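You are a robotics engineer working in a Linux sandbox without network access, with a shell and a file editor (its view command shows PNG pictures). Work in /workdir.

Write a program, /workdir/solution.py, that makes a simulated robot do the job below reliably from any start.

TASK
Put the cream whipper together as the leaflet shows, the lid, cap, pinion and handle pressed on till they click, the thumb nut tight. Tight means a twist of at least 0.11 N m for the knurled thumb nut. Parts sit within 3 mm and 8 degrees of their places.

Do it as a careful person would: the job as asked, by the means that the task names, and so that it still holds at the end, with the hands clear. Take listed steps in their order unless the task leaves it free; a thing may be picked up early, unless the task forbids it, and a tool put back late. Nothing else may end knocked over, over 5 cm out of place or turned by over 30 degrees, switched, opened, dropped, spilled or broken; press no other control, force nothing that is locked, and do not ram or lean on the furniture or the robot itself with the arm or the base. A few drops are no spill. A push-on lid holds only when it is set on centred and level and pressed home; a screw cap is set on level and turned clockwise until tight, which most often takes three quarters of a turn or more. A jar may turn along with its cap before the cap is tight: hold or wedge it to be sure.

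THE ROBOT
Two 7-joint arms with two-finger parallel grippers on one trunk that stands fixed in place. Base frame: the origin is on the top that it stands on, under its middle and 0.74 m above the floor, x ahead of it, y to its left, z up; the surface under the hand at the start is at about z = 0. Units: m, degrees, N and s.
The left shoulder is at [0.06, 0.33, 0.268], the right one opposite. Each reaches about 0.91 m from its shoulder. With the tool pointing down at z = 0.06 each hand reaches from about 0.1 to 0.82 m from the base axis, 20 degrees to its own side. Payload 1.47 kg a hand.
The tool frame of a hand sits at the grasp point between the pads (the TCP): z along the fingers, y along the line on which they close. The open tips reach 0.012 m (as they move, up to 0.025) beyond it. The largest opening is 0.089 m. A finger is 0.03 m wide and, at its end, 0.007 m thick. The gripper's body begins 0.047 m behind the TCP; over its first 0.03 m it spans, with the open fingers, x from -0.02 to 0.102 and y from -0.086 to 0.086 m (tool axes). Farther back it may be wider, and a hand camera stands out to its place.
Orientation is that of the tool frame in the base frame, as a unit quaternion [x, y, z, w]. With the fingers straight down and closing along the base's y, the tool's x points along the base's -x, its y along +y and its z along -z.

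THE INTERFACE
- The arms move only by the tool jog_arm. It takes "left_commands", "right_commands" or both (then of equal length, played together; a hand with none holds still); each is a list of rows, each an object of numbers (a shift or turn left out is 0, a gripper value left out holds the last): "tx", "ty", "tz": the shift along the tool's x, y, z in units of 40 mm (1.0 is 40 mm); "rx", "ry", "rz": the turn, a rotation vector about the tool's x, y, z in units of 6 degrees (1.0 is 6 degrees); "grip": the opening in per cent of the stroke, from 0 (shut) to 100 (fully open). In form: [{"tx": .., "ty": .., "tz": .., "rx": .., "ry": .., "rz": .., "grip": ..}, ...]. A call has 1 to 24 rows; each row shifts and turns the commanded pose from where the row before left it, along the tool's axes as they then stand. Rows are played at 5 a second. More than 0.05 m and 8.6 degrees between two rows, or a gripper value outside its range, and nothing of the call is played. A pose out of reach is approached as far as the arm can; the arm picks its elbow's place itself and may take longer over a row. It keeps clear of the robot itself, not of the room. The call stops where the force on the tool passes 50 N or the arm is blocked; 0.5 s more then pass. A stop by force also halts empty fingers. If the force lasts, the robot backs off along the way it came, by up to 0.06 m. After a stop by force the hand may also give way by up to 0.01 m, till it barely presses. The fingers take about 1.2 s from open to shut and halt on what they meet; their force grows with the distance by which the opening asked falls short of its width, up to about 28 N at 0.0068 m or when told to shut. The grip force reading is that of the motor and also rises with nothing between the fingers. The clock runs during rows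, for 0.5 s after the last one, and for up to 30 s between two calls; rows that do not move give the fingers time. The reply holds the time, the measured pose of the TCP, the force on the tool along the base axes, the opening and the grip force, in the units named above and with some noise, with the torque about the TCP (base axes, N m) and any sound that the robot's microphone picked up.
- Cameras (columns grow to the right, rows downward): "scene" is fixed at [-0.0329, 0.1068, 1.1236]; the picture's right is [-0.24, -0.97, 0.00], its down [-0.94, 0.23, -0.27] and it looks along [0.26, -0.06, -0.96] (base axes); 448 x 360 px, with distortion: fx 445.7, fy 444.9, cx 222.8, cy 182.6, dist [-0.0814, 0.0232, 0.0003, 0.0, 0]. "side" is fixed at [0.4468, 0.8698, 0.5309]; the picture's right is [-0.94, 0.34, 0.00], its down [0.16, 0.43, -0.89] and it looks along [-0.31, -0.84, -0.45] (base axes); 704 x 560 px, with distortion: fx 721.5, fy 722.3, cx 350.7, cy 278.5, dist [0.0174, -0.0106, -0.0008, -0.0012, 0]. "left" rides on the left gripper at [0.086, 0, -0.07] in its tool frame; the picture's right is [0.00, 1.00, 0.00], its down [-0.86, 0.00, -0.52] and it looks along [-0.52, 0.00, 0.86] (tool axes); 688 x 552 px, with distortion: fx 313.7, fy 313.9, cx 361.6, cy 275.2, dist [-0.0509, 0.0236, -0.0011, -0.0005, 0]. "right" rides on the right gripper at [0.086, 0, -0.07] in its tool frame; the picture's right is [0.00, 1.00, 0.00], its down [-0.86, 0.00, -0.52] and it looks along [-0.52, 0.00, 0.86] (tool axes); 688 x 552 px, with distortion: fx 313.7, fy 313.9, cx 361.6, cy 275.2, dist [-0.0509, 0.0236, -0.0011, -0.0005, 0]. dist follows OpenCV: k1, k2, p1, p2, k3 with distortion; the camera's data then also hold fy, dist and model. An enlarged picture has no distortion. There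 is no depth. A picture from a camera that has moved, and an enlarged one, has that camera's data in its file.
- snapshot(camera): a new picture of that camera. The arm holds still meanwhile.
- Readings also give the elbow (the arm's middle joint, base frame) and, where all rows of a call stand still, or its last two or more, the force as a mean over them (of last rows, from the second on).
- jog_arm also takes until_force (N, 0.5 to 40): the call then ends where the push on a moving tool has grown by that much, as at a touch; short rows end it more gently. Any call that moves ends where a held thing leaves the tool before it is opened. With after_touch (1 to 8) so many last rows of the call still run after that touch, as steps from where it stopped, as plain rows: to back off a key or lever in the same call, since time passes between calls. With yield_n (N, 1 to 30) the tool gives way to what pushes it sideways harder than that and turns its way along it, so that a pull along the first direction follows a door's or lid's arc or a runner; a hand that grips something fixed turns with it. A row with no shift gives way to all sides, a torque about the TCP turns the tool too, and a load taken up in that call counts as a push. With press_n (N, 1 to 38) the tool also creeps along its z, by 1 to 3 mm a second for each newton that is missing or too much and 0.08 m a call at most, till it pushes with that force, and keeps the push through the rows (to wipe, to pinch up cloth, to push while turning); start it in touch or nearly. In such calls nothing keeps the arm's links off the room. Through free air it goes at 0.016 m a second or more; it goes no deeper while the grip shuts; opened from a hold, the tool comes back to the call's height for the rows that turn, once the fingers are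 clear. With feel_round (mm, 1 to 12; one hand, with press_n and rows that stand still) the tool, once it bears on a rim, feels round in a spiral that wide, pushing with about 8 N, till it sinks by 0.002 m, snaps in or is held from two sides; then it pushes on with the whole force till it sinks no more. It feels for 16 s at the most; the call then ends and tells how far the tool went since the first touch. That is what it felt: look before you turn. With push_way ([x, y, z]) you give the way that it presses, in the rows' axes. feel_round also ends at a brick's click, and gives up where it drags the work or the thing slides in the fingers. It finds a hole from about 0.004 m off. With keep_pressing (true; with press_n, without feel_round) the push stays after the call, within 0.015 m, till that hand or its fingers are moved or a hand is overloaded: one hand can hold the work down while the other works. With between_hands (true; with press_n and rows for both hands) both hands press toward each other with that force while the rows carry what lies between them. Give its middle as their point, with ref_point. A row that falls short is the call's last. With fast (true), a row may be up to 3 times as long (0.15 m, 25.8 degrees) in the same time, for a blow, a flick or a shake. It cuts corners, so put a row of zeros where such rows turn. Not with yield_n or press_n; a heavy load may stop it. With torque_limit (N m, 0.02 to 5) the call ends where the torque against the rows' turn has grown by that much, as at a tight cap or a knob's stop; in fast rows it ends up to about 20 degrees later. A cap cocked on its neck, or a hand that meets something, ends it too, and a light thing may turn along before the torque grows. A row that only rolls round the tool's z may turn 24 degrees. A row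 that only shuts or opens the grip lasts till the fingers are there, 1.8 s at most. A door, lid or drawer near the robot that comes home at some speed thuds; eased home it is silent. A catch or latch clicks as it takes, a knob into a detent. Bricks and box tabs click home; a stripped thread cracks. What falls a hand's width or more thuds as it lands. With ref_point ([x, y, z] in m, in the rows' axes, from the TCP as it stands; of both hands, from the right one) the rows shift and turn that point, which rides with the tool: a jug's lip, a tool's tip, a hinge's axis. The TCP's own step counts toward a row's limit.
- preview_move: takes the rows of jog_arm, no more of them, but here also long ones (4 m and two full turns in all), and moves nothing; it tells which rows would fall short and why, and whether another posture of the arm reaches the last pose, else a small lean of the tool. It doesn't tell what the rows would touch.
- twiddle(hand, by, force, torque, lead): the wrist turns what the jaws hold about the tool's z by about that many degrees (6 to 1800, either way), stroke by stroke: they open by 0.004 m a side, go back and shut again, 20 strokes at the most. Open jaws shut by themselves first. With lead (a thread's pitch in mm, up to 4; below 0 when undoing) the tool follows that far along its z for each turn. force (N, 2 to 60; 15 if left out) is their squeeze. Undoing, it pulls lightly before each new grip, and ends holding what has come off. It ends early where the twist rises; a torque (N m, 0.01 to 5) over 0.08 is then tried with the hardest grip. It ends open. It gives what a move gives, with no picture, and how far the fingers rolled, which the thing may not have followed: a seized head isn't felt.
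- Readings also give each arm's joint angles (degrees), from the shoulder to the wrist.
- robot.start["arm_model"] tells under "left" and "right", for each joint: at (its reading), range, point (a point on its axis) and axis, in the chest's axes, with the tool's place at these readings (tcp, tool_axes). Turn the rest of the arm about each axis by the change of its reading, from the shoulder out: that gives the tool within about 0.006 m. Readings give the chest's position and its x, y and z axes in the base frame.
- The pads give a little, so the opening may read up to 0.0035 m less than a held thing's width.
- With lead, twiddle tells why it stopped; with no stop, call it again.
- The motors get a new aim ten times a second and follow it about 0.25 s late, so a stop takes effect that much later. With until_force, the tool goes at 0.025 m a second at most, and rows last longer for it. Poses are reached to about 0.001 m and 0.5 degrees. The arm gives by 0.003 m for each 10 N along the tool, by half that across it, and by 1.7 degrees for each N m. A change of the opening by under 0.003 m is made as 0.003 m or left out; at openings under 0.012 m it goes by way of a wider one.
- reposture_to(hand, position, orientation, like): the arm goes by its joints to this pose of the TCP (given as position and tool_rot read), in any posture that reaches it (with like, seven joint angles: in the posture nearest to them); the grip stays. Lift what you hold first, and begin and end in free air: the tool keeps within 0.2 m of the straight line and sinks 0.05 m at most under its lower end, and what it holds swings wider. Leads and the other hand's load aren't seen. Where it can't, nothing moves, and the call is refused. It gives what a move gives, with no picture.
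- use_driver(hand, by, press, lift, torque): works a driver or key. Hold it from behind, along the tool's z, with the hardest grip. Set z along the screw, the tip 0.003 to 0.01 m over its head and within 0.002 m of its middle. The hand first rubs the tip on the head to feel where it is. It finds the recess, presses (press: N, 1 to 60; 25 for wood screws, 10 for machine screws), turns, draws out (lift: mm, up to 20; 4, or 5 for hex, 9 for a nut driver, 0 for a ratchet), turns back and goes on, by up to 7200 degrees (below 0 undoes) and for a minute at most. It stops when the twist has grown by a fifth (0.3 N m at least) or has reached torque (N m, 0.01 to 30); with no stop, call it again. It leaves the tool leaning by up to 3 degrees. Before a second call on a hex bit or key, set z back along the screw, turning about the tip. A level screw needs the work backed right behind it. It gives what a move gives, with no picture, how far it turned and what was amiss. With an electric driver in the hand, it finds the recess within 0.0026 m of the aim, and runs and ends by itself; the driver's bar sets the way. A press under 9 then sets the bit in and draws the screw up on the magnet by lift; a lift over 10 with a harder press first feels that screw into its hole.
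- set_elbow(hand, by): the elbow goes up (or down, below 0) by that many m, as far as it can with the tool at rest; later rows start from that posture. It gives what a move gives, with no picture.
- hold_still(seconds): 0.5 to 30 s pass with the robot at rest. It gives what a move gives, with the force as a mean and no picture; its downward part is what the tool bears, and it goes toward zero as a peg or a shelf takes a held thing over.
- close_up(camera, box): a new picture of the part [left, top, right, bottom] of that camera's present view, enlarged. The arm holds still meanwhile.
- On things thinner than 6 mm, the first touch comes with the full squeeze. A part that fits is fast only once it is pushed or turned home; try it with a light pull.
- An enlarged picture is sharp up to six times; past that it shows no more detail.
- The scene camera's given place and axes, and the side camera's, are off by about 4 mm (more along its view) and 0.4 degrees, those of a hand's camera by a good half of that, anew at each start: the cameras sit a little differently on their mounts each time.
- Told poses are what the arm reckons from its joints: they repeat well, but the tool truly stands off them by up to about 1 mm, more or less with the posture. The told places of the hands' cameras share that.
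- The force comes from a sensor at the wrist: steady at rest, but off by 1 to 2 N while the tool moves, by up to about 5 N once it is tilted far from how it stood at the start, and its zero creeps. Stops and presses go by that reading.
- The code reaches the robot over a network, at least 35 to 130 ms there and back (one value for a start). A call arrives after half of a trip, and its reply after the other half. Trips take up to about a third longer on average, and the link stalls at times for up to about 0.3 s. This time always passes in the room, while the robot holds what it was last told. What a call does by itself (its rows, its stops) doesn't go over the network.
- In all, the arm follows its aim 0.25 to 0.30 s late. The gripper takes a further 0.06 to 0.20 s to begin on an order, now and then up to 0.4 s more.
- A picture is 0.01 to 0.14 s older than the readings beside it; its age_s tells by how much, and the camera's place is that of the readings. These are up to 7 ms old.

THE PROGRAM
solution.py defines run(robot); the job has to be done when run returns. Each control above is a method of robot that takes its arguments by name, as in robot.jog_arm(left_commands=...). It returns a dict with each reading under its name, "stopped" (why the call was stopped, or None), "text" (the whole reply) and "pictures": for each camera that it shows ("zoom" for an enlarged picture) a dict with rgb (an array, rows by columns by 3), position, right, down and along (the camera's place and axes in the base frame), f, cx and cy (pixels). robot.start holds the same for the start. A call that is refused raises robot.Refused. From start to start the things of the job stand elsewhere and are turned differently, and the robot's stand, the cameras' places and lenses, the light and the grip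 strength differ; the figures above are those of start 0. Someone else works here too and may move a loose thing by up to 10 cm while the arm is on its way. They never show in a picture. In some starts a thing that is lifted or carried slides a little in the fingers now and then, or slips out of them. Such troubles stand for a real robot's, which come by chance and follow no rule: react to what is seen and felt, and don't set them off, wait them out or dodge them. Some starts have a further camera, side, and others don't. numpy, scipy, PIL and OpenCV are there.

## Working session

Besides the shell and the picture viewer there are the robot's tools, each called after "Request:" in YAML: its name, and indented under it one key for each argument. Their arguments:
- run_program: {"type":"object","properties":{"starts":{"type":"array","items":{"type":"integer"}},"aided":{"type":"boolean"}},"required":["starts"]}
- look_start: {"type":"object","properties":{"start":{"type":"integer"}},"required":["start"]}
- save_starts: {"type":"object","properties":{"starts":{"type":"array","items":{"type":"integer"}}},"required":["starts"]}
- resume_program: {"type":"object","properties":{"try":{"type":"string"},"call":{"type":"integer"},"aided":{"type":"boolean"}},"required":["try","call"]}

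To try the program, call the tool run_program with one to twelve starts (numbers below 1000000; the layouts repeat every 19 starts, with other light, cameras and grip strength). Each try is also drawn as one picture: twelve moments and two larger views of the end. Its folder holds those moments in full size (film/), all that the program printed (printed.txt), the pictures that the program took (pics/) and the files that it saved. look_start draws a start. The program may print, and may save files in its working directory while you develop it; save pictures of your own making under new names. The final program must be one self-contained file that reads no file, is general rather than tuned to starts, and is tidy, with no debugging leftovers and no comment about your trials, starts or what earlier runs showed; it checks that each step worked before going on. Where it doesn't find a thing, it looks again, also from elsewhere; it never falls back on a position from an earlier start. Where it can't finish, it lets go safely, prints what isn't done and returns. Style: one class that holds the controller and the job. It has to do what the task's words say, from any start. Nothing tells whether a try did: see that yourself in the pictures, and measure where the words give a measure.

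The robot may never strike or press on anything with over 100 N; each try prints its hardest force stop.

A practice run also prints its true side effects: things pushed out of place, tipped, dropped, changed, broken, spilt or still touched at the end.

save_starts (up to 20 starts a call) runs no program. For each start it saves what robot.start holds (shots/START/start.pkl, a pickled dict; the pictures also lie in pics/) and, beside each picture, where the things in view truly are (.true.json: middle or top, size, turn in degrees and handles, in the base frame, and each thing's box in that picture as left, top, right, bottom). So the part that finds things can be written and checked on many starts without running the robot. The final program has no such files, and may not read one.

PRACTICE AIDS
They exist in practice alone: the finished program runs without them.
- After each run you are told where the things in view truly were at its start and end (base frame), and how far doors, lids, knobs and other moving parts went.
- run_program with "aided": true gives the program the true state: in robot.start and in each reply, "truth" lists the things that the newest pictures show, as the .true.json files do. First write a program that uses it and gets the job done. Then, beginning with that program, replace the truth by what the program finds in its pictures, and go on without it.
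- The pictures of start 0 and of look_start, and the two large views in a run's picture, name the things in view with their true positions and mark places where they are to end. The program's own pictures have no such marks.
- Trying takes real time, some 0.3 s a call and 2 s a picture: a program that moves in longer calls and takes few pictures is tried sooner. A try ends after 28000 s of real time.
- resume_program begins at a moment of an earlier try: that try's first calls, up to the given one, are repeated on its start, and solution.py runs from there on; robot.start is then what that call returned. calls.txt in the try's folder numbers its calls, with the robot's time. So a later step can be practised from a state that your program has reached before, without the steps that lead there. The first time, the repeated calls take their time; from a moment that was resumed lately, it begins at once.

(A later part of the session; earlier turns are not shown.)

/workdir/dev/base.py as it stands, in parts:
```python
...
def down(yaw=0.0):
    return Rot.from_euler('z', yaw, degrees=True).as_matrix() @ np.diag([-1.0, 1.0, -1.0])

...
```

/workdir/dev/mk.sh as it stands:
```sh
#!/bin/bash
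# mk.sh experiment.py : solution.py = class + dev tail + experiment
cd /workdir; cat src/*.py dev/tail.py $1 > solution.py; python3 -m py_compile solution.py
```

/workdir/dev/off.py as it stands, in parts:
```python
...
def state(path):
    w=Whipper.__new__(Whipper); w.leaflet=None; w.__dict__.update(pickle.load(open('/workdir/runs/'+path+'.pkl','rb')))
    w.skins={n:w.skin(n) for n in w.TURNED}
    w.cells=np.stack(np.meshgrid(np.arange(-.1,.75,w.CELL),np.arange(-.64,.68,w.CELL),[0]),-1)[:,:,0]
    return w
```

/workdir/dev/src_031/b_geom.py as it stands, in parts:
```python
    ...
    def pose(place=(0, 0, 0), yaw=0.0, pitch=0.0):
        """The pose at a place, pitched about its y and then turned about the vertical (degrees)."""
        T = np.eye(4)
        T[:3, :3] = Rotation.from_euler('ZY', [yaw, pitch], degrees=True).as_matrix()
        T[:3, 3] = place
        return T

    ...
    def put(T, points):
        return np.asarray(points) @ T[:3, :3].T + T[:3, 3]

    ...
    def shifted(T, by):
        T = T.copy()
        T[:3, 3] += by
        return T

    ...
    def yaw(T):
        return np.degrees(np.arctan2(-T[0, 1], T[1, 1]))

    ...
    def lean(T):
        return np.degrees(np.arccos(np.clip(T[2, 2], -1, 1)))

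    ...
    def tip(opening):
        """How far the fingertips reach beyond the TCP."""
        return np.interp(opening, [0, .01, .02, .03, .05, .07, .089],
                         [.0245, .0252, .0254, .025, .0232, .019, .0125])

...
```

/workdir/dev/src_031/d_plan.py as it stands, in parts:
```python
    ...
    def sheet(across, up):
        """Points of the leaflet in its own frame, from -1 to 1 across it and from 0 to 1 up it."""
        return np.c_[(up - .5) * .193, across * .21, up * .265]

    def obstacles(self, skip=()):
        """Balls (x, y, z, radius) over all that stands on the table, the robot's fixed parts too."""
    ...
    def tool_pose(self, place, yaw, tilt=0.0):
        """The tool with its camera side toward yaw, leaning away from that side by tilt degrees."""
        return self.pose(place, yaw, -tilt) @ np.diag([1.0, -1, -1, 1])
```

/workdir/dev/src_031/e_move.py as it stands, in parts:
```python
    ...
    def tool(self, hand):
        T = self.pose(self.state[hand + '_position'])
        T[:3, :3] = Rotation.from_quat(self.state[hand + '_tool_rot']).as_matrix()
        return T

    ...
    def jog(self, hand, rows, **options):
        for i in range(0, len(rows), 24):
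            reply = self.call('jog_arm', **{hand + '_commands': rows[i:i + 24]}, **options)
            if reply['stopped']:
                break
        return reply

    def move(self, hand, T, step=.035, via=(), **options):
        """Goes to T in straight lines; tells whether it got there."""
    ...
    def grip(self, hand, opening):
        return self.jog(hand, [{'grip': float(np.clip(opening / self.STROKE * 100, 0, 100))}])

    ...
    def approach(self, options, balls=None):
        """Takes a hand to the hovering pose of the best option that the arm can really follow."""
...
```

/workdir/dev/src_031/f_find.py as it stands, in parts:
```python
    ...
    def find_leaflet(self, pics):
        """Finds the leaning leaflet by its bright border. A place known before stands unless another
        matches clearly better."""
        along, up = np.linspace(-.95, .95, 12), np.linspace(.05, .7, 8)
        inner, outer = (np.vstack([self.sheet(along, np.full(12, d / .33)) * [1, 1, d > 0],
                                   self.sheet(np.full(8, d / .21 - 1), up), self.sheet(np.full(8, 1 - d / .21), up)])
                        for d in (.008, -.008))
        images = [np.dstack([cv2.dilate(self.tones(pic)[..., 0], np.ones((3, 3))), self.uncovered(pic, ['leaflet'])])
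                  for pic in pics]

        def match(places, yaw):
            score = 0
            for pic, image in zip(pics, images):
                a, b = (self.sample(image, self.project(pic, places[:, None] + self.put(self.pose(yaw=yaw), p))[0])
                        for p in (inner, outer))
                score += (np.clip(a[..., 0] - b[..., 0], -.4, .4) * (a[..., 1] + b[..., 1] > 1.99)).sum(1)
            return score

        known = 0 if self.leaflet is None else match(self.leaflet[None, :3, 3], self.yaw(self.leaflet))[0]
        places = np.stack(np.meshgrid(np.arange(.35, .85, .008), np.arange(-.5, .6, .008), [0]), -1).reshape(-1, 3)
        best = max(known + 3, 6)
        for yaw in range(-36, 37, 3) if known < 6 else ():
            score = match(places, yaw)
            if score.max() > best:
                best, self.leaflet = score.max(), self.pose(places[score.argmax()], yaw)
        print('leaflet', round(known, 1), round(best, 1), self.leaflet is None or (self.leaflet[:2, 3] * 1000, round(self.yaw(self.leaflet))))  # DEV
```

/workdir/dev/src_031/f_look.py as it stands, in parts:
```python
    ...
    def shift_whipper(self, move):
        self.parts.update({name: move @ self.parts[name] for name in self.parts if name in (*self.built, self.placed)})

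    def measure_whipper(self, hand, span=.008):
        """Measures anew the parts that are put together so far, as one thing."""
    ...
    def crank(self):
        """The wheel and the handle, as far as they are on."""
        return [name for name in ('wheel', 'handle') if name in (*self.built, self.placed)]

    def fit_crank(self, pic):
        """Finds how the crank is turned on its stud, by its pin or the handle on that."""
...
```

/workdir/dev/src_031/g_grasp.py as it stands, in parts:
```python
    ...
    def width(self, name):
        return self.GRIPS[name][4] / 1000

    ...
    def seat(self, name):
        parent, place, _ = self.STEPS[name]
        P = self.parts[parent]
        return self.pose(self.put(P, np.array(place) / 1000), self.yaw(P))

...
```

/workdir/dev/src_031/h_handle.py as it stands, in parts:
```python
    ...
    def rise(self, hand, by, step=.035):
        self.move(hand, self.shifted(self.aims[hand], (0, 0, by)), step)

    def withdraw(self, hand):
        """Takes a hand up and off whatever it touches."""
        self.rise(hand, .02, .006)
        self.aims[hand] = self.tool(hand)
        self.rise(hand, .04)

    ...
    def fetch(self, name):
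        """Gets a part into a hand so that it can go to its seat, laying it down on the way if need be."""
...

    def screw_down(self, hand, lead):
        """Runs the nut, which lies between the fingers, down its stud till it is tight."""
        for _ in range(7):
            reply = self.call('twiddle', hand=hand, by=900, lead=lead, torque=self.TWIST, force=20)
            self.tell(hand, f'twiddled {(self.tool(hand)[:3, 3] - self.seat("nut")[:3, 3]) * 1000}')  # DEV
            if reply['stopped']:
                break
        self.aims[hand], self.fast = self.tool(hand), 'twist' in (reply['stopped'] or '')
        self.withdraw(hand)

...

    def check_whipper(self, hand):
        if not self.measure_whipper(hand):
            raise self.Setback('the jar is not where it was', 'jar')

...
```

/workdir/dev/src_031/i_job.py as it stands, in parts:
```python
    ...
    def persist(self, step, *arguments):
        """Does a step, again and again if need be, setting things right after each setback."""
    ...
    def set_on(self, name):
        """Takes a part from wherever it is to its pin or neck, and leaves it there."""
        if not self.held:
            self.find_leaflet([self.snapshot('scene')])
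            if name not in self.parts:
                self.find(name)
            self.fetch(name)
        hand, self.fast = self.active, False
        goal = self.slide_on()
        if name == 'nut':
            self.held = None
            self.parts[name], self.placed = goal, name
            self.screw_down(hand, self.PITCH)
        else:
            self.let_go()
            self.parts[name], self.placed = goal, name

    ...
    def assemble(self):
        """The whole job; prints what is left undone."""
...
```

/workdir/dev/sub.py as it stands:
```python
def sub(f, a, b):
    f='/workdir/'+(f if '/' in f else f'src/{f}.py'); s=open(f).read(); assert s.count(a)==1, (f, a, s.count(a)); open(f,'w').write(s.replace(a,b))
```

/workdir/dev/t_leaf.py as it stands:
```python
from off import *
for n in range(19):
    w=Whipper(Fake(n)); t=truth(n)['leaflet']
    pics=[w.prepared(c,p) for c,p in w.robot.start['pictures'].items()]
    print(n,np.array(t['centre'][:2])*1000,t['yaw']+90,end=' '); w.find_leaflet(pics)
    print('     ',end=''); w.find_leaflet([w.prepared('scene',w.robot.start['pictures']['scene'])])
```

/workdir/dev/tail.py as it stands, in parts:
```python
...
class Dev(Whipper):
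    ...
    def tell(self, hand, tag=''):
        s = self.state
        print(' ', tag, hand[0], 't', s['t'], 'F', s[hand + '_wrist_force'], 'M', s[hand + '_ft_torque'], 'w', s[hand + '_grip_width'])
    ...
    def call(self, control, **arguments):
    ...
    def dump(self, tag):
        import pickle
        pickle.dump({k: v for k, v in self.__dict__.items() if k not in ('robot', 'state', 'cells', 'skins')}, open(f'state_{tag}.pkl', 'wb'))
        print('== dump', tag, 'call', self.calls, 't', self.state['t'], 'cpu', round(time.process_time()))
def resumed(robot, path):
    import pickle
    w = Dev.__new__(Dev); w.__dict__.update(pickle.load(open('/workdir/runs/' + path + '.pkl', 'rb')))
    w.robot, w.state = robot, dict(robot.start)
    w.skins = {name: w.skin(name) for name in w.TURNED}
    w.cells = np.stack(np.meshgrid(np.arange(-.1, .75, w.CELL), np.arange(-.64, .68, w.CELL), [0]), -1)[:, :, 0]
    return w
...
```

```bash
cd /workdir && grep -h -A3 "twiddle" runs/031_start87/log.txt | cut -c1-420; echo; for d in runs/031_* runs/030_*; do echo -n "${d##*_}: "; grep -h "> .* twiddle" $d/log.txt | tail -1 | cut -c1-330; done
```

```text
   > 415 twiddle 643.5 ['fingers rolled: 900.0', 'strokes: 6']
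  twiddled [-0.02  1.71 37.16] l t 643.5 F [0.4, 0.0, -0.7] M [-0.01, 0.07, 0.0] w 0.0379
   TRUTH jar [128.  60.  55.] -> [131.  65.  55.] tilt 0 call 416
   > 416 twiddle 708.1 ['fingers rolled: 900.0', 'strokes: 7']
  twiddled [ 5.18  4.81 36.46] l t 708.1 F [0.0, 0.5, -0.9] M [-0.07, 0.01, 0.0] w 0.0377
   TRUTH jar [131.  65.  55.] -> [126.  73.  55.] tilt 0 call 417
   > 417 twiddle 744.1 ['fingers rolled: 343.0', 'strokes: 5', 'stopped: the twist at the wrist rose to the torque asked for']
  twiddled [ 6.88  5.51 36.66] l t 744.1 F [-0.2, 0.4, -0.9] M [-0.06, -0.02, 0.01] w 0.0377
k166_whipper_lid s70 at [125.73  73.85 102.02] lean 0.0 yaw 35.0 ERR [-0.25  0.85 -0.58] tilt 0
  crank match 0.19 0
k167_seated_nut s72 at [163.41 100.54 143.15] lean 0.1 yaw 55.0 ERR [-0.59  0.56 -0.35] tilt 0

start111:    > 462 twiddle 876.4 ['fingers rolled: 355.0', 'strokes: 5', 'stopped: the twist at the wrist rose to the torque asked for']
start77:    > 454 twiddle 835.0 ['fingers rolled: 343.0', 'strokes: 5', 'stopped: the twist at the wrist rose to the torque asked for']
start78:    > 450 twiddle 813.8 ['fingers rolled: 344.0', 'strokes: 4', 'stopped: the twist at the wrist rose to the torque asked for']
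start79:    > 435 twiddle 806.0 ['fingers rolled: 348.0', 'strokes: 5', 'stopped: the twist at the wrist rose to the torque asked for']
start82:    > 474 twiddle 851.2 ['fingers rolled: 342.0', 'strokes: 5', 'stopped: the twist at the wrist rose to the torque asked for']
start83:    > 463 twiddle 836.7 ['fingers rolled: 10.0', 'strokes: 2', 'stopped: the twist at the wrist rose to the torque asked for']
start84:    > 446 twiddle 842.2 ['fingers rolled: 328.0', 'strokes: 4', 'stopped: the twist at the wrist rose to the torque asked for']
start87:    > 417 twiddle 744.1 ['fingers rolled: 343.0', 'strokes: 5', 'stopped: the twist at the wrist rose to the torque asked for']
start89:    > 409 twiddle 776.3 ['fingers rolled: 337.0', 'strokes: 5', 'stopped: the twist at the wrist rose to the torque asked for']
start92:    > 464 twiddle 874.0 ['fingers rolled: 333.0', 'strokes: 5', 'stopped: the twist at the wrist rose to the torque asked for']
start57:    > 451 twiddle 858.1 ['fingers rolled: 330.0', 'strokes: 4', 'stopped: the twist at the wrist rose to the torque asked for']
start59:    > 393 twiddle 701.4 ['fingers rolled: 338.0', 'strokes: 4', 'stopped: the twist at the wrist rose to the torque asked for']
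start60:    > 393 twiddle 732.5 ['fingers rolled: 347.0', 'strokes: 5', 'stopped: the twist at the wrist rose to the torque asked for']
start61:    > 525 twiddle 919.9 ['fingers rolled: 348.0', 'strokes: 5', 'stopped: the twist at the wrist rose to the torque asked for']
start62:    > 469 twiddle 897.9 ['fingers rolled: 349.0', 'strokes: 5', 'stopped: the twist at the wrist rose to the torque asked for']
start66:    > 449 twiddle 815.3 ['fingers rolled: 354.0', 'strokes: 4', 'stopped: the twist at the wrist rose to the torque asked for']
start67:    > 439 twiddle 801.7 ['fingers rolled: 343.0', 'strokes: 5', 'stopped: the twist at the wrist rose to the torque asked for']
start69:    > 415 twiddle 793.8 ['fingers rolled: 350.0', 'strokes: 5', 'stopped: the twist at the wrist rose to the torque asked for']
start71:    > 387 twiddle 708.0 ['fingers rolled: 330.0', 'strokes: 4', 'stopped: the twist at the wrist rose to the torque asked for']
start72:    > 413 twiddle 741.4 ['fingers rolled: 339.0', 'strokes: 4', 'stopped: the twist at the wrist rose to the torque asked for']
start74:    > 423 twiddle 767.3 ['fingers rolled: 348.0', 'strokes: 5', 'stopped: the twist at the wrist rose to the torque asked for']
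start75:    > 422 twiddle 808.5 ['fingers rolled: 319.0', 'strokes: 4', 'stopped: the twist at the wrist rose to the torque asked for']
```

```bash
cd /workdir && cat runs/03[01]*/log.txt | grep -o "heard[^']*'" | sed -E 's/[0-9.]+//g' | sort | uniq -c | sort -rn | head -20; for d in runs/031_* runs/030_*; do echo -n "${d##*_}: "; grep -h "twiddled" $d/log.txt | tail -1 | cut -c1-200; done
```

```text
     88 heard: snap'
start111:   twiddled [ 2.64  0.49 32.58] r t 876.4 F [-0.3, 0.1, 0.0] M [0.02, -0.08, -0.01] w 0.0376
start77:   twiddled [ 0.73  0.   32.57] r t 835.0 F [0.5, -0.6, 0.6] M [0.09, 0.08, -0.02] w 0.0376
start78:   twiddled [-1.23 -1.46 34.91] l t 813.8 F [-0.1, 0.0, -0.3] M [0.0, -0.02, 0.01] w 0.0376
start79:   twiddled [ 5.55  5.22 38.01] l t 806.0 F [0.2, 0.1, -0.8] M [-0.03, 0.02, 0.01] w 0.0376
start82:   twiddled [ 0.05  0.92 32.83] l t 851.2 F [-0.1, 0.5, 0.0] M [-0.1, -0.05, 0.02] w 0.0376
start83:   twiddled [-0.36  2.09 35.13] r t 836.7 F [-0.6, 0.2, -0.3] M [-0.04, -0.1, -0.02] w 0.0374
start84:   twiddled [ 0.03 -0.06 33.72] l t 842.2 F [0.1, 0.0, 0.1] M [0.0, 0.03, 0.01] w 0.0376
start87:   twiddled [ 6.88  5.51 36.66] l t 744.1 F [-0.2, 0.4, -0.9] M [-0.06, -0.02, 0.01] w 0.0377
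start89:   twiddled [-0.03 -1.86 32.03] r t 776.3 F [0.2, -0.2, 0.1] M [0.02, 0.03, -0.01] w 0.0375
start92:   twiddled [-0.62 -0.01 33.41] r t 874.0 F [-0.2, -0.2, 0.2] M [0.04, -0.02, 0.01] w 0.0376
start57:   twiddled [-1.71 -0.18 33.6 ] r t 858.1 F [0.1, -0.8, -0.8] M [0.09, 0.02, 0.01] w 0.0377
start59:   twiddled [-0.55  2.97 37.  ] l t 701.4 F [-0.2, 0.2, 0.1] M [-0.02, -0.07, 0.0] w 0.0375
start60:   twiddled [ 2.32 -0.29 33.15] r t 732.5 F [0.2, 0.8, -0.1] M [-0.12, 0.05, 0.0] w 0.0375
start61:   twiddled [ 0.28  6.43 36.37] l t 919.9 F [-0.1, -0.9, 0.1] M [0.13, -0.02, -0.03] w 0.0371
start62:   twiddled [ 0.02 -0.39 33.95] l t 897.9 F [0.5, 0.5, 0.0] M [-0.07, 0.08, 0.0] w 0.0376
start66:   twiddled [ 0.96 -0.12 33.19] r t 815.3 F [0.1, 0.9, 0.5] M [-0.12, 0.01, 0.01] w 0.0375
start67:   twiddled [-2.88 -0.4  35.26] l t 801.7 F [0.8, 0.0, -0.4] M [-0.01, 0.1, 0.03] w 0.0375
start69:   twiddled [ 0.22  0.46 33.22] r t 793.8 F [0.4, -0.6, 0.8] M [0.09, 0.06, 0.0] w 0.0376
start71:   twiddled [ 0.31  1.25 33.96] r t 708.0 F [-1.0, -0.2, 0.2] M [0.04, -0.14, -0.01] w 0.0374
start72:   twiddled [-3.48  1.03 30.15] r t 741.4 F [-0.1, 0.1, 0.5] M [-0.03, 0.0, 0.01] w 0.0376
start74:   twiddled [ 7.58  4.22 35.39] l t 767.3 F [0.5, -0.4, 0.1] M [0.05, 0.08, 0.0] w 0.0377
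start75:   twiddled [ 1.24  0.33 32.79] l t 808.5 F [-0.3, 0.0, 0.1] M [-0.01, -0.04, 0.04] w 0.0375
```

```bash
cd /workdir && . dev/env; grep -n "leaflet" src/*.py dev/off.py dev/t_leaf.py dev/t_plan.py | cut -c1-170; cat dev/sub.py; grep "== dump" runs/031_start87/log.txt; grep -n "twiddle" runs/031_start83/log.txt | cut -c1-200; sed -n 410,422p runs/031_start87/calls.txt | cut -c1-160
```

```text
src/a_head.py:76:    # The leaflet's steps: what a part goes on, where its foot ends there, and how far it slides on.
src/a_init.py:27:        self.leaflet = None  # its pose
src/d_plan.py:20:        """Points of the leaflet in its own frame, from -1 to 1 across it and from 0 to 1 up it."""
src/d_plan.py:33:        if self.leaflet is not None and 'leaflet' not in skip:
src/d_plan.py:35:            balls += [(*point, .014) for point in self.put(self.leaflet, self.sheet(across, up))]
src/f_find.py:153:    def find_leaflet(self, pics):
src/f_find.py:154:        """Finds the leaning leaflet by its bright border. A place known before stands unless another
src/f_find.py:160:        images = [np.dstack([cv2.dilate(self.tones(pic)[..., 0], np.ones((3, 3))), self.uncovered(pic, ['leaflet'])])
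src/f_find.py:171:        known = 0 if self.leaflet is None else match(self.leaflet[None, :3, 3], self.yaw(self.leaflet))[0]
src/f_find.py:177:                best, self.leaflet = score.max(), self.pose(places[score.argmax()], yaw)
src/f_find.py:178:        print('leaflet', round(known, 1), round(best, 1), self.leaflet is None or (self.leaflet[:2, 3] * 1000, round(self.yaw(self.leaflet))))  # DEV
src/i_job.py:14:        """Finds the leaflet, the parts and what else stands on the table."""
src/i_job.py:16:        self.find_leaflet(pics)
src/i_job.py:23:                if self.leaflet is None:
src/i_job.py:24:                    self.find_leaflet(pics)
src/i_job.py:109:            self.find_leaflet([self.snapshot('scene')])
src/i_job.py:124:        """Does one step of the leaflet and checks it."""
dev/off.py:47:        elif k=='leaflet':
dev/off.py:48:            w.leaflet=w.pose([*t['centre'][:2],0],t['yaw']+90)
dev/off.py:51:    w=Whipper.__new__(Whipper); w.leaflet=None; w.__dict__.update(pickle.load(open('/workdir/runs/'+path+'.pkl','rb')))
dev/t_leaf.py:3:    w=Whipper(Fake(n)); t=truth(n)['leaflet']
dev/t_leaf.py:5:    print(n,np.array(t['centre'][:2])*1000,t['yaw']+90,end=' '); w.find_leaflet(pics)
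dev/t_leaf.py:6:    print('     ',end=''); w.find_leaflet([w.prepared('scene',w.robot.start['pictures']['scene'])])
def sub(f, a, b):
    f='/workdir/'+(f if '/' in f else f'src/{f}.py'); s=open(f).read(); assert s.count(a)==1, (f, a, s.count(a)); open(f,'w').write(s.replace(a,b))
== dump dasher call 101 t 133.9 cpu 46
== dump ring call 131 t 176.2 cpu 52
== dump lid call 160 t 208.9 cpu 58
== dump cap call 205 t 272.5 cpu 64
== dump pinion call 245 t 326.9 cpu 71
== dump spacer call 331 t 460.2 cpu 94
== dump wheel call 359 t 497.9 cpu 100
== dump nut call 386 t 543.2 cpu 112
== dump handle call 421 t 746.4 cpu 124
== dump end call 562 t 942.9 cpu 149
326:   > 450 twiddle 691.4 ['fingers rolled: 900.0', 'strokes: 6']
327:  twiddled [ 1.04  0.99 39.03] l t 691.4 F [-0.3, 0.5, 0.0] M [-0.08, -0.06, 0.01] w 0.0374
329:   > 451 twiddle 755.8 ['fingers rolled: 900.0', 'strokes: 7']
330:  twiddled [ 4.94  4.69 39.33] l t 755.8 F [-0.1, 0.0, 0.1] M [0.0, -0.03, 0.0] w 0.0377
331:   > 452 twiddle 803.5 ['fingers rolled: 311.0', 'strokes: 5', 'stopped: the grip shut on nothing']
332:  twiddled [ 8.54  5.09 41.03] l t 803.5 F [-0.4, 0.1, 0.2] M [0.0, -0.05, 0.0] w 0.0
333:   > 463 twiddle 836.7 ['fingers rolled: 10.0', 'strokes: 2', 'stopped: the twist at the wrist rose to the torque asked for']
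334:  twiddled [-0.36  2.09 35.13] r t 836.7 F [-0.6, 0.2, -0.3] M [-0.04, -0.1, -0.02] w 0.0374
410 586.4 s jog_arm
411 586.4 s close_up
412 586.6 s close_up
413 588.0 s jog_arm
414 589.6 s jog_arm
415 643.5 s twiddle
416 708.1 s twiddle
417 744.1 s twiddle
418 745.5 s jog_arm
419 746.4 s jog_arm
420 746.5 s close_up
421 750.0 s close_up
422 750.6 s snapshot
```

```bash
cd /workdir && for d in runs/031_* runs/030_*; do echo -n "${d##*_}: "; grep -h "touch nut" $d/log.txt | tail -1 | sed -E 's/ aim-off.*tilt/ tilt/; s/ t [0-9].*//' | tr "\n" " "; grep -h "twiddled" $d/log.txt | sed -E 's/ *twiddled//; s/\] .*/]/' | tr "\n" " "; grep -h "k.*load_nut" $d/log.txt | tail -1 | sed -E 's/.*own (\[[^]]*\]).*/own \1/'; done
```

```text
start111:   touch nut miss [-0.12  0.89  6.5 ] tilt 0 r  [ 1.64  0.79 37.58]  [ 2.24  1.09 34.18]  [ 2.64  0.49 32.58] own [ 0.29 -0.6  33.98]
start77:   touch nut miss [-0.15  0.14  6.46] tilt 1 r  [ 0.63 -0.4  36.37]  [ 0.53 -0.5  33.47]  [ 0.73  0.   32.57] own [-0.27 -0.12 33.41]
start78:   touch nut miss [-0.47 -0.06 10.41] tilt 0 l  [-1.43 -0.66 37.91]  [-1.23 -0.66 35.11]  [-1.23 -1.46 34.91] own [-2.01  0.67 34.09]
start79:   touch nut miss [ 0.02 -0.15  6.4 ] tilt 1 l  [ 0.95  2.62 40.81]  [ 4.55  4.52 39.31]  [ 5.55  5.22 38.01] own [-1.99 -0.72 35.88]
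start82:   touch nut miss [ 0.63  0.2  10.51] tilt 0 l  [ 0.05  0.92 36.83]  [ 0.55  0.42 33.73]  [ 0.05  0.92 32.83] own [ 0.37 -0.52 33.63]
start83:   touch nut miss [0.87 0.73 6.61] tilt 1 l  [ 1.04  0.99 39.03]  [ 4.94  4.69 39.33]  [ 8.54  5.09 41.03]  [-0.36  2.09 35.13] own [ 1.18 -0.06 33.63]
start84:   touch nut miss [ 0.87  0.42 11.1 ] tilt 0 l  [ 0.63  0.44 37.52]  [ 0.63  0.64 35.22]  [ 0.03 -0.06 33.72] own [ 1.68 -0.55 33.93]
start87:   touch nut miss [ 0.47 -0.26  6.18] tilt 1 l  [-0.02  1.71 37.16]  [ 5.18  4.81 36.46]  [ 6.88  5.51 36.66] own [-1.97  1.05 33.35]
start89:   touch nut miss [-0.31 -0.13 10.94] tilt 0 r  [ 1.17 -2.06 36.63]  [ 1.07 -2.36 33.63]  [-0.03 -1.86 32.03] own [ 0.31  0.66 33.79]
start92:   touch nut miss [0.35 0.05 6.67] tilt 1 r  [-0.42 -0.01 38.11]  [-0.52 -0.31 34.91]  [-0.62 -0.01 33.41] own [ 0.89  0.96 33.96]
start57:   touch nut miss [ 0.47  0.13 11.12] tilt 1 r  [-1.21 -0.58 37.7 ]  [-1.21 -0.28 34.9 ]  [-1.71 -0.18 33.6 ] own [-0.55  0.43 34.19]
start59:   touch nut miss [-0.09 -0.77 10.81] tilt 1 l  [-1.65  3.07 38.8 ]  [-0.85  3.27 37.  ]  [-0.55  2.97 37.  ] own [-0.88  1.32 34.19]
start60:   touch nut miss [0.5  0.57 6.67] tilt 1 r  [ 1.32  0.71 38.05]  [ 2.02  0.81 34.65]  [ 2.32 -0.29 33.15] own [ 2.55 -0.37 33.59]
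start61:   touch nut miss [-0.14 -0.06 11.94] tilt 1 l  [-0.02  1.33 38.27]  [ 0.38  5.83 36.47]  [ 0.28  6.43 36.37] own [-0.41  1.1  33.61]
start62:   touch nut miss [-0.2  -0.17 11.52] tilt 1 l  [-0.28 -0.59 37.75]  [-0.28 -0.49 35.35]  [ 0.02 -0.39 33.95] own [ 0.14  0.99 33.24]
start66:   touch nut miss [ 0.15 -0.25  6.72] tilt 1 r  [ 0.46 -0.12 37.99]  [ 0.96 -0.52 34.59]  [ 0.96 -0.12 33.19] own [ 1.21  0.18 34.16]
start67:   touch nut miss [-0.43 -0.85  6.38] tilt 1 l  [-2.28 -0.2  38.06]  [-2.98 -0.4  36.36]  [-2.88 -0.4  35.26] own [ 1.67  0.45 34.11]
start69:   touch nut miss [ 0.38  0.81 10.73] tilt 1 r  [-0.48  0.06 37.12]  [-0.38  0.16 34.72]  [ 0.22  0.46 33.22] own [ 0.33 -0.06 34.19]
start71:   touch nut miss [0.1  0.87 6.47] tilt 1 r  [ 0.01  1.85 36.86]  [-0.09  1.65 34.96]  [ 0.31  1.25 33.96] own [ 0.79  0.31 33.5 ]
start72:   touch nut miss [-0.33 -0.12  9.97] tilt 0 r  [-2.28  0.03 35.45]  [-3.18  1.73 30.05]  [-3.48  1.03 30.15] own [ 0.66 -0.16 34.38]
start74:   touch nut miss [-0.34 -0.32 12.37] tilt 1 l  [ 0.68  0.62 38.09]  [ 4.78  2.62 36.49]  [ 7.58  4.22 35.39] own [-1.5   1.01 33.61]
start75:   touch nut miss [ 0.91 -0.44  6.06] tilt 0 l  [ 0.24 -0.77 37.19]  [ 0.34 -0.27 34.29]  [ 1.24  0.33 32.79] own [-1.78  0.94 33.93]
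```

```bash
cd /workdir && . dev/env; python3 - <<'E'
import sys; sys.path.insert(0,'dev')
from sub import sub
sub('a_init', "self.leaflet = None  # its pose", "self.leaflets = []   # the poses at which the leaflet has been seen")
sub('d_plan', "if self.leaflet is not None and 'leaflet' not in skip:", "for T in () if 'leaflet' in skip else self.leaflets:")
sub('d_plan', "self.put(self.leaflet, self.sheet(across, up))", "self.put(T, self.sheet(across, up))")
sub('f_find', '''A place known before stands unless another
        matches clearly better."""''', '''A further place is noted only where it
        matches clearly better than those known before."""''')
sub('f_find', '''        known = 0 if self.leaflet is None else match(self.leaflet[None, :3, 3], self.yaw(self.leaflet))[0]
''', '''        known = max((match(T[None, :3, 3], self.yaw(T))[0] for T in self.leaflets), default=0)
''')
sub('f_find', "best = max(known + 3, 6)\n", "best, found = max(known + 3, 6), []\n")
sub('f_find', '''best, self.leaflet = score.max(), self.pose(places[score.argmax()], yaw)
''', '''best, found = score.max(), [self.pose(places[score.argmax()], yaw)]
        self.leaflets += found
''')
sub('f_find', "self.leaflet is None or (self.leaflet[:2, 3] * 1000, round(self.yaw(self.leaflet))))", "[(T[:2, 3] * 1000, round(self.yaw(T))) for T in self.leaflets])")
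sub('i_job', "if self.leaflet is None:", "if not self.leaflets:")
sub('dev/off.py', "w.leaflet=w.pose([*t['centre'][:2],0],t['yaw']+90)", "w.leaflets=[w.pose([*t['centre'][:2],0],t['yaw']+90)]")
sub('dev/off.py', "w.leaflet=None;", "w.leaflets=[];")
sub('dev/tail.py', "    w.robot, w.state = robot, dict(robot.start)\n", "    w.robot, w.state = robot, dict(robot.start)\n    if 'leaflets' not in w.__dict__: w.leaflets = [w.leaflet]\n")

s=open('src/h_handle.py').read()
a=s.index("    def screw_down("); b=s.index("    def check_whipper(")
s=s[:a]+'''    def on_nut(self, yaw):
        """The tool's pose with the pads beside the nut's knurl and their tips clear of the crank pin."""
        return self.tool_pose(self.put(self.seat('nut'), [0, 0, .0098 + self.tip(self.width('nut'))]), yaw)

    def screw_down(self, hand):
        """Runs the nut, which lies between the fingers, down its stud till it is tight. Every few
        strokes the tool is set back on the stud's axis."""
        for _ in range(10):
            reply = self.call('twiddle', hand=hand, by=500, lead=self.PITCH, torque=self.TWIST, force=20)
            self.aims[hand] = self.tool(hand)
            self.tell(hand, f'twiddled {(self.tool(hand)[:3, 3] - self.seat("nut")[:3, 3]) * 1000} tilt {180 - self.lean(self.tool(hand)):.1f}')  # DEV
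            if reply['stopped']:
                break
            self.measure_whipper(hand)
            self.move(hand, self.on_nut(self.yaw(self.tool(hand)) + 180), step=.003)
        self.fast = 'twist' in (reply['stopped'] or '')
        self.withdraw(hand)

    def tighten(self):
        """Goes back to the nut on its stud and screws it down."""
        o = self.approach([dict(hand=hand, tool=self.on_nut(yaw), opening=self.width('nut') + .014,
                                back=np.array([0, 0, .05]), cost=0)
                           for hand in self.HANDS for yaw in range(0, 360, 20)], self.obstacles(['nut']))
        if o and self.move(o['hand'], o['tool'], step=.004, until_force=6):
            self.screw_down(o['hand'])

'''+s[b:]
open('src/h_handle.py','w').write(s)
sub('i_job', "self.screw_down(hand, self.PITCH)", "self.screw_down(hand)")
E
cat > dev/e15.py <<'E'
def run(robot):
    w = resumed(robot, '031_start87/state_nut')
    w.persist(w.mount, 'nut')
    w.dump('tight')
    o = w.approach([dict(hand=hand, tool=w.shifted(w.on_nut(yaw), (0, 0, -.001)), opening=.039, back=np.array([0, 0, .05]), cost=0)
                    for hand in w.HANDS for yaw in range(0, 360, 20)], w.obstacles(['nut']))
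    h = o['hand']
    w.move(h, o['tool'], step=.004)
    w.call('hold_still', seconds=1); w.tell(h, 'free')
    w.grip(h, 0)
    w.call('hold_still', seconds=1); w.tell(h, 'gripped')
    for i in range(22):
        w.jog(h, [{'rz': -1 / 6 if i < 12 else -.5}, {}, {}])
        tr = {t['name'].split()[-1]: t for t in w.call('snapshot', camera=h)['truth']}
        w.tell(h, f"undo {i} tool yaw {w.yaw(w.tool(h)):.1f} nut {tr['nut']['yaw']} jar {tr['jar']['yaw']}")
E
dev/mk.sh dev/e15.py
```

```text
(no output)
```

Request:
resume_program:
  try: "031_start87"
  call: 386
  aided: true

```text
start 87: the program ran to its end; ended at 829 s after 103 calls; force stops 0; side effects: dairy nut is still touched; picture: runs/032_start87/film.png
truly, at the start (base frame, m): whipper jar middle [0.127, 0.057, 0.055], turned 170.0 degrees; wooden dasher middle [0.302, 0.174, 0.062], turned -94.0 degrees; rubber sealing ring middle [0.228, 0.322, 0.004], turned 72.0 degrees; black spacer middle [0.369, 0.085, 0.005], turned -170.0 degrees; crank wheel middle [0.408, -0.355, 0.012], turned 144.0 degrees; whipper lid middle [0.38, -0.192, 0.028], turned -13.0 degrees; strainer cap middle [0.281, -0.282, 0.009], turned 177.0 degrees; brass pinion middle [0.095, -0.121, 0.01], turned 33.0 degrees; knurled thumb nut middle [0.235, -0.178, 0.008], turned -82.0 degrees; crank handle middle [0.402, -0.032, 0.009], turned -105.0 degrees; whipper leaflet middle [0.625, -0.114, 0.133], turned -90.0 degrees
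truly, at the end (base frame, m): whipper jar middle [0.136, 0.07, 0.055], turned 167.0 degrees; wooden dasher middle [0.136, 0.07, 0.071], turned -115.0 degrees; rubber sealing ring middle [0.136, 0.071, 0.098], turned 168.0 degrees; black spacer middle [0.167, 0.104, 0.121], turned -108.0 degrees; crank wheel middle [0.167, 0.103, 0.137], turned 47.0 degrees; whipper lid middle [0.136, 0.07, 0.13], turned 47.0 degrees; strainer cap middle [0.154, 0.037, 0.125], turned -87.0 degrees; brass pinion middle [0.136, 0.07, 0.131], turned -43.0 degrees; knurled thumb nut middle [0.167, 0.104, 0.152], turned -53.0 degrees; crank handle middle [0.402, -0.032, 0.009], turned -105.0 degrees
```

```bash
cd /workdir && grep -A70 "touch nut" runs/032_start87/log.txt | cut -c1-190
```

```text
  touch nut miss [ 0.21 -0.01 10.14] aim-off [0. 0. 0.] tilt 1 l t 588.8 F [0.4, 2.0, -0.6] M [-0.02, 0.08, 0.0] w 0.0248
  pushed nut miss [-0.18  1.17  5.55] aim-off [0. 0. 0.] tilt 1 l t 591.4 F [2.0, 0.5, 5.9] M [-0.03, 0.0, -0.01] w 0.0248
   > 416 twiddle 621.2 ['fingers rolled: 500.0', 'strokes: 4']
  twiddled [-0.21  2.28 37.47] tilt 1.1 l t 621.2 F [0.4, 0.2, -0.7] M [-0.03, 0.07, -0.01] w 0.0379
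k166_whipper_lid s65 at [128.06  61.16 102.04] lean 0.0 yaw 51.7 ERR [ 0.07  0.17 -0.56] tilt 0
  crank match 0.31 0
   > 419 twiddle 656.5 ['fingers rolled: 500.0', 'strokes: 4']
  twiddled [ 1.09  1.34 34.49] tilt 0.7 l t 656.5 F [-0.1, 0.3, -0.8] M [-0.04, 0.0, -0.01] w 0.0379
k167_whipper_lid s63 at [129.6   64.18 102.11] lean 0.0 yaw 49.9 ERR [-0.4   1.17 -0.49] tilt 0
  crank match 0.29 216
   TRUTH jar [130.  63.  55.] -> [131.  67.  55.] tilt 0 call 422
   > 422 twiddle 699.7 ['fingers rolled: 500.0', 'strokes: 4']
  twiddled [ 1.75  1.87 35.18] tilt 1.0 l t 699.7 F [0.0, 0.5, -0.6] M [-0.08, 0.02, 0.0] w 0.0379
k168_whipper_lid s66 at [131.27  67.47 102.18] lean 0.0 yaw 48.4 ERR [ 0.28  0.46 -0.42] tilt 0
  crank match 0.22 344
   TRUTH jar [131.  67.  55.] -> [135.  70.  55.] tilt 0 call 425
   > 425 twiddle 744.0 ['fingers rolled: 500.0', 'strokes: 5']
  twiddled [ 4.28 -0.15 34.52] tilt 0.4 l t 744.0 F [-0.2, 0.4, -0.7] M [-0.06, -0.02, 0.0] w 0.0379
k169_whipper_lid s67 at [135.27  70.27 101.73] lean 0.0 yaw 46.3 ERR [ 0.29  0.27 -0.87] tilt 0
  crank match 0.22 298
   > 428 twiddle 772.5 ['fingers rolled: 134.0', 'strokes: 4', 'stopped: the twist at the wrist rose to the torque asked for']
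  twiddled [ 0.21 -0.11 34.48] tilt 0.5 l t 772.5 F [0.0, 0.3, -1.0] M [-0.05, 0.02, -0.01] w 0.0379
k170_whipper_lid s69 at [135.34  70.68 101.96] lean 0.0 yaw 46.6 ERR [-0.65  0.69 -0.64] tilt 0
  crank match 0.2 52
k171_seated_nut s76 at [166.86 104.26 143.41] lean 0.9 yaw 66.6 ERR [-0.03  0.24 -0.09] tilt 0
  seated off [-0.1   0.15  0.98] yaw 19.998960411242344
== dump tight call 432 t 774.8 cpu 25
  free r t 798.4 F [-0.1, -0.1, 0.5] M [0.02, -0.01, 0.0] w 0.0392
  gripped r t 801.3 F [-0.4, -0.1, 0.7] M [0.04, -0.02, 0.01] w 0.0248
  undo 0 tool yaw -119.3 nut -94.0 jar 167.0 r t 802.5 F [-0.3, 0.0, 0.7] M [0.02, 0.0, -0.14] w 0.0248
  undo 1 tool yaw -118.2 nut -93.0 jar 167.0 r t 803.7 F [0.0, 0.2, 0.5] M [0.0, 0.04, -0.13] w 0.0248
  undo 2 tool yaw -117.3 nut -92.0 jar 167.0 r t 804.9 F [-0.1, 0.0, 0.5] M [0.01, 0.03, -0.12] w 0.0248
  undo 3 tool yaw -116.1 nut -91.0 jar 167.0 r t 806.2 F [0.0, 0.2, 0.6] M [-0.01, 0.02, -0.11] w 0.0248
  undo 4 tool yaw -115.4 nut -90.0 jar 167.0 r t 807.4 F [0.1, 0.1, 0.5] M [0.0, 0.03, -0.12] w 0.0248
  undo 5 tool yaw -114.1 nut -89.0 jar 167.0 r t 808.6 F [-0.1, 0.1, 0.4] M [-0.01, 0.0, -0.09] w 0.0248
  undo 6 tool yaw -113.3 nut -88.0 jar 167.0 r t 809.8 F [-0.1, 0.1, 0.3] M [0.0, 0.01, -0.1] w 0.0248
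  undo 7 tool yaw -112.0 nut -87.0 jar 167.0 r t 811.1 F [-0.1, 0.3, 0.4] M [-0.04, 0.02, -0.09] w 0.0248
  undo 8 tool yaw -111.2 nut -86.0 jar 167.0 r t 812.3 F [-0.1, 0.1, 0.4] M [0.0, 0.01, -0.08] w 0.0248
  undo 9 tool yaw -110.4 nut -85.0 jar 167.0 r t 813.5 F [-0.2, 0.0, 0.3] M [0.02, 0.01, -0.06] w 0.0248
  undo 10 tool yaw -109.3 nut -84.0 jar 167.0 r t 814.8 F [-0.4, -0.1, 0.5] M [0.04, -0.03, -0.06] w 0.0248
  undo 11 tool yaw -108.0 nut -83.0 jar 167.0 r t 816.2 F [0.0, 0.1, 0.5] M [0.01, 0.02, -0.06] w 0.0248
  undo 12 tool yaw -105.1 nut -80.0 jar 167.0 r t 817.4 F [0.0, 0.2, 0.5] M [-0.02, 0.01, -0.02] w 0.0248
  undo 13 tool yaw -102.1 nut -77.0 jar 167.0 r t 818.6 F [-0.2, 0.2, 0.7] M [-0.01, 0.0, -0.01] w 0.0248
  undo 14 tool yaw -99.2 nut -74.0 jar 167.0 r t 819.9 F [-0.4, 0.0, 0.5] M [0.01, -0.04, -0.02] w 0.0248
  undo 15 tool yaw -95.9 nut -71.0 jar 167.0 r t 821.1 F [-0.4, 0.3, 0.6] M [-0.04, -0.03, -0.01] w 0.0248
  undo 16 tool yaw -92.9 nut -68.0 jar 167.0 r t 822.3 F [0.1, 0.1, 0.7] M [0.01, 0.04, 0.0] w 0.0248
  undo 17 tool yaw -90.2 nut -65.0 jar 167.0 r t 823.5 F [0.0, 0.1, 0.6] M [0.0, 0.03, -0.02] w 0.0248
  undo 18 tool yaw -86.9 nut -62.0 jar 167.0 r t 824.8 F [-0.4, 0.1, 0.5] M [-0.01, -0.03, 0.0] w 0.0248
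  undo 19 tool yaw -84.2 nut -59.0 jar 167.0 r t 826.0 F [-0.3, -0.1, 0.3] M [0.01, -0.01, -0.01] w 0.0248
  undo 20 tool yaw -81.2 nut -56.0 jar 167.0 r t 827.2 F [-0.3, 0.0, 0.7] M [0.02, -0.02, -0.01] w 0.0248
  undo 21 tool yaw -78.2 nut -53.0 jar 167.0 r t 828.5 F [0.0, 0.0, 0.5] M [0.01, 0.01, 0.0] w 0.0248
```

```bash
cd /workdir && . dev/env; python3 - <<'E'
import sys; sys.path.insert(0,'dev')
from sub import sub
sub('f_look', "            if self.crank():\n                self.fit_crank(pic)", "            if self.crank() and self.placed != 'nut':\n                self.fit_crank(pic)")
E
cat > dev/e16.py <<'E'
class Stress(Dev):
    todo = None
    def mount(self, name):
        if self.todo is None:
            self.todo = {'dasher', 'ring', 'lid'}
            self.rng = np.random.default_rng(int(self.state['t'] * 10))
        if name == 'cap':
            raise SystemExit
        if name in self.todo:
            self.todo.discard(name)
            if name == 'dasher':
                self.fetch(name)
                h = self.held[0]
                self.move(h, self.shifted(self.aims[h] @ self.pose(pitch=self.rng.choice([-42, 42])), (0, 0, -.012)))
                print('LETTING GO')
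                self.grip(h, .06); self.rise(h, .06); self.grip(h, 0)
            else:
                a = self.rng.uniform(0, 6.3)
                c = self.parts['jar'][:3, 3]
                self.shift_whipper(self.pose(c + [.07 * np.cos(a), .07 * np.sin(a), 0], 20) @ self.pose(-c))
                print('SHIFTED BELIEF')
        super().mount(name)
def run(robot):
    w = Stress(robot)
    try:
        w.assemble()
    except SystemExit:
        pass
    w.dump('end')
E
dev/mk.sh dev/e16.py
```

```text
(no output)
```

Request:
run_program:
  starts: [84,89,82,79]
  aided: true

```text
start 84: the program ran to its end; ended at 1052 s after 576 calls; force stops 0; side effects: none; picture: runs/033_start84/film.png
truly, at the start (base frame, m): whipper jar middle [0.284, -0.005, 0.055], turned -44.0 degrees; wooden dasher middle [0.398, 0.198, 0.062], turned -161.0 degrees; rubber sealing ring middle [0.45, 0.383, 0.004], turned -99.0 degrees; black spacer middle [0.493, -0.295, 0.005], turned -62.0 degrees; crank wheel middle [0.367, -0.367, 0.012], turned 160.0 degrees; whipper lid middle [0.333, -0.195, 0.028], turned -14.0 degrees; strainer cap middle [0.485, -0.028, 0.009], turned 151.0 degrees; brass pinion middle [0.225, 0.259, 0.01], turned 97.0 degrees; knurled thumb nut middle [0.208, -0.186, 0.008], turned 2.0 degrees; crank handle middle [0.247, 0.155, 0.009], turned 133.0 degrees; whipper leaflet middle [0.66, 0.184, 0.133], turned -93.0 degrees; cream pancheon middle [0.682, -0.41, 0.04], turned -90.0 degrees
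truly, at the end (base frame, m): whipper jar middle [0.284, -0.005, 0.055], turned -44.0 degrees; wooden dasher middle [0.46, 0.081, 0.029], turned 168.0 degrees; rubber sealing ring middle [0.45, 0.383, 0.004], turned -99.0 degrees; black spacer middle [0.493, -0.295, 0.005], turned -62.0 degrees; crank wheel middle [0.367, -0.367, 0.012], turned 160.0 degrees; whipper lid middle [0.333, -0.195, 0.028], turned -14.0 degrees; strainer cap middle [0.485, -0.028, 0.009], turned 151.0 degrees; brass pinion middle [0.225, 0.259, 0.01], turned 97.0 degrees; knurled thumb nut middle [0.208, -0.186, 0.008], turned 2.0 degrees; crank handle middle [0.247, 0.155, 0.009], turned 133.0 degrees

start 89: the program ran to its end; ended at 1987 s after 1042 calls; force stops 0; side effects: none; picture: runs/033_start89/film.png
truly, at the start (base frame, m): whipper jar middle [0.184, -0.095, 0.055], turned 29.0 degrees; wooden dasher middle [0.424, 0.165, 0.062], turned 171.0 degrees; rubber sealing ring middle [0.344, 0.402, 0.004], turned 111.0 degrees; black spacer middle [0.421, 0.018, 0.005], turned 18.0 degrees; crank wheel middle [0.256, -0.454, 0.012], turned -152.0 degrees; whipper lid middle [0.394, -0.263, 0.028], turned 10.0 degrees; strainer cap middle [0.39, -0.156, 0.009], turned 37.0 degrees; brass pinion middle [0.312, 0.094, 0.01], turned 141.0 degrees; knurled thumb nut middle [0.39, -0.365, 0.008], turned -112.0 degrees; crank handle middle [0.236, 0.115, 0.009], turned 33.0 degrees; whipper leaflet middle [0.668, -0.079, 0.133], turned -73.0 degrees
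truly, at the end (base frame, m): whipper jar middle [0.184, -0.095, 0.055], turned 29.0 degrees; wooden dasher middle [0.406, 0.043, 0.038], turned 170.0 degrees; rubber sealing ring middle [0.344, 0.402, 0.004], turned 111.0 degrees; black spacer middle [0.421, 0.018, 0.005], turned 18.0 degrees; crank wheel middle [0.256, -0.454, 0.012], turned -152.0 degrees; whipper lid middle [0.394, -0.263, 0.028], turned 10.0 degrees; strainer cap middle [0.39, -0.156, 0.009], turned 37.0 degrees; brass pinion middle [0.312, 0.094, 0.01], turned 141.0 degrees; knurled thumb nut middle [0.39, -0.365, 0.008], turned -112.0 degrees; crank handle middle [0.236, 0.115, 0.009], turned 33.0 degrees

start 82: the program ran to its end; ended at 362 s after 250 calls; force stops 0; side effects: none; picture: runs/033_start82/film.png
truly, at the start (base frame, m): whipper jar middle [0.363, -0.069, 0.055], turned -165.0 degrees; wooden dasher middle [0.35, 0.146, 0.062], turned -98.0 degrees; rubber sealing ring middle [0.209, 0.47, 0.004], turned -44.0 degrees; black spacer middle [0.259, 0.196, 0.005], turned 165.0 degrees; crank wheel middle [0.223, -0.409, 0.012], turned 125.0 degrees; whipper lid middle [0.181, -0.011, 0.028], turned 162.0 degrees; strainer cap middle [0.222, -0.279, 0.009], turned -55.0 degrees; brass pinion middle [0.481, 0.351, 0.01], turned -159.0 degrees; knurled thumb nut middle [0.241, -0.164, 0.008], turned 168.0 degrees; crank handle middle [0.159, 0.114, 0.009], turned -168.0 degrees; whipper leaflet middle [0.58, -0.042, 0.133], turned -84.0 degrees
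truly, at the end (base frame, m): whipper jar middle [0.361, -0.065, 0.055], turned -165.0 degrees; wooden dasher middle [0.361, -0.066, 0.071], turned -98.0 degrees; rubber sealing ring middle [0.361, -0.065, 0.098], turned 176.0 degrees; black spacer middle [0.259, 0.196, 0.005], turned 165.0 degrees; crank wheel middle [0.223, -0.409, 0.012], turned 125.0 degrees; whipper lid middle [0.361, -0.065, 0.13], turned 130.0 degrees; strainer cap middle [0.222, -0.279, 0.009], turned -55.0 degrees; brass pinion middle [0.481, 0.351, 0.01], turned -159.0 degrees; knurled thumb nut middle [0.241, -0.164, 0.008], turned 168.0 degrees; crank handle middle [0.159, 0.114, 0.009], turned -168.0 degrees; whipper leaflet middle [0.58, -0.042, 0.133], turned -84.0 degrees

start 79: the program ran to its end; ended at 1614 s after 928 calls; force stops 0; side effects: none; picture: runs/033_start79/film.png
truly, at the start (base frame, m): whipper jar middle [0.205, 0.067, 0.055], turned -144.0 degrees; wooden dasher middle [0.38, 0.193, 0.062], turned -57.0 degrees; rubber sealing ring middle [0.464, 0.404, 0.004], turned -83.0 degrees; black spacer middle [0.275, -0.053, 0.005], turned -165.0 degrees; crank wheel middle [0.483, -0.37, 0.012], turned 14.0 degrees; whipper lid middle [0.321, -0.21, 0.028], turned -6.0 degrees; strainer cap middle [0.338, -0.399, 0.009], turned 8.0 degrees; brass pinion middle [0.4, 0.017, 0.01], turned 72.0 degrees; knurled thumb nut middle [0.47, -0.056, 0.008], turned -47.0 degrees; crank handle middle [0.198, 0.238, 0.009], turned 117.0 degrees; whipper leaflet middle [0.663, -0.037, 0.133], turned -84.0 degrees; cream pancheon middle [0.682, -0.46, 0.04], turned -90.0 degrees
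truly, at the end (base frame, m): whipper jar middle [0.205, 0.067, 0.055], turned -144.0 degrees; wooden dasher middle [0.456, 0.076, 0.038], turned 123.0 degrees; rubber sealing ring middle [0.464, 0.404, 0.004], turned -83.0 degrees; black spacer middle [0.275, -0.053, 0.005], turned -165.0 degrees; crank wheel middle [0.483, -0.37, 0.012], turned 14.0 degrees; whipper lid middle [0.321, -0.21, 0.028], turned -6.0 degrees; strainer cap middle [0.338, -0.399, 0.009], turned 8.0 degrees; brass pinion middle [0.4, 0.017, 0.01], turned 72.0 degrees; knurled thumb nut middle [0.47, -0.056, 0.008], turned -47.0 degrees; crank handle middle [0.198, 0.238, 0.009], turned 117.0 degrees
```

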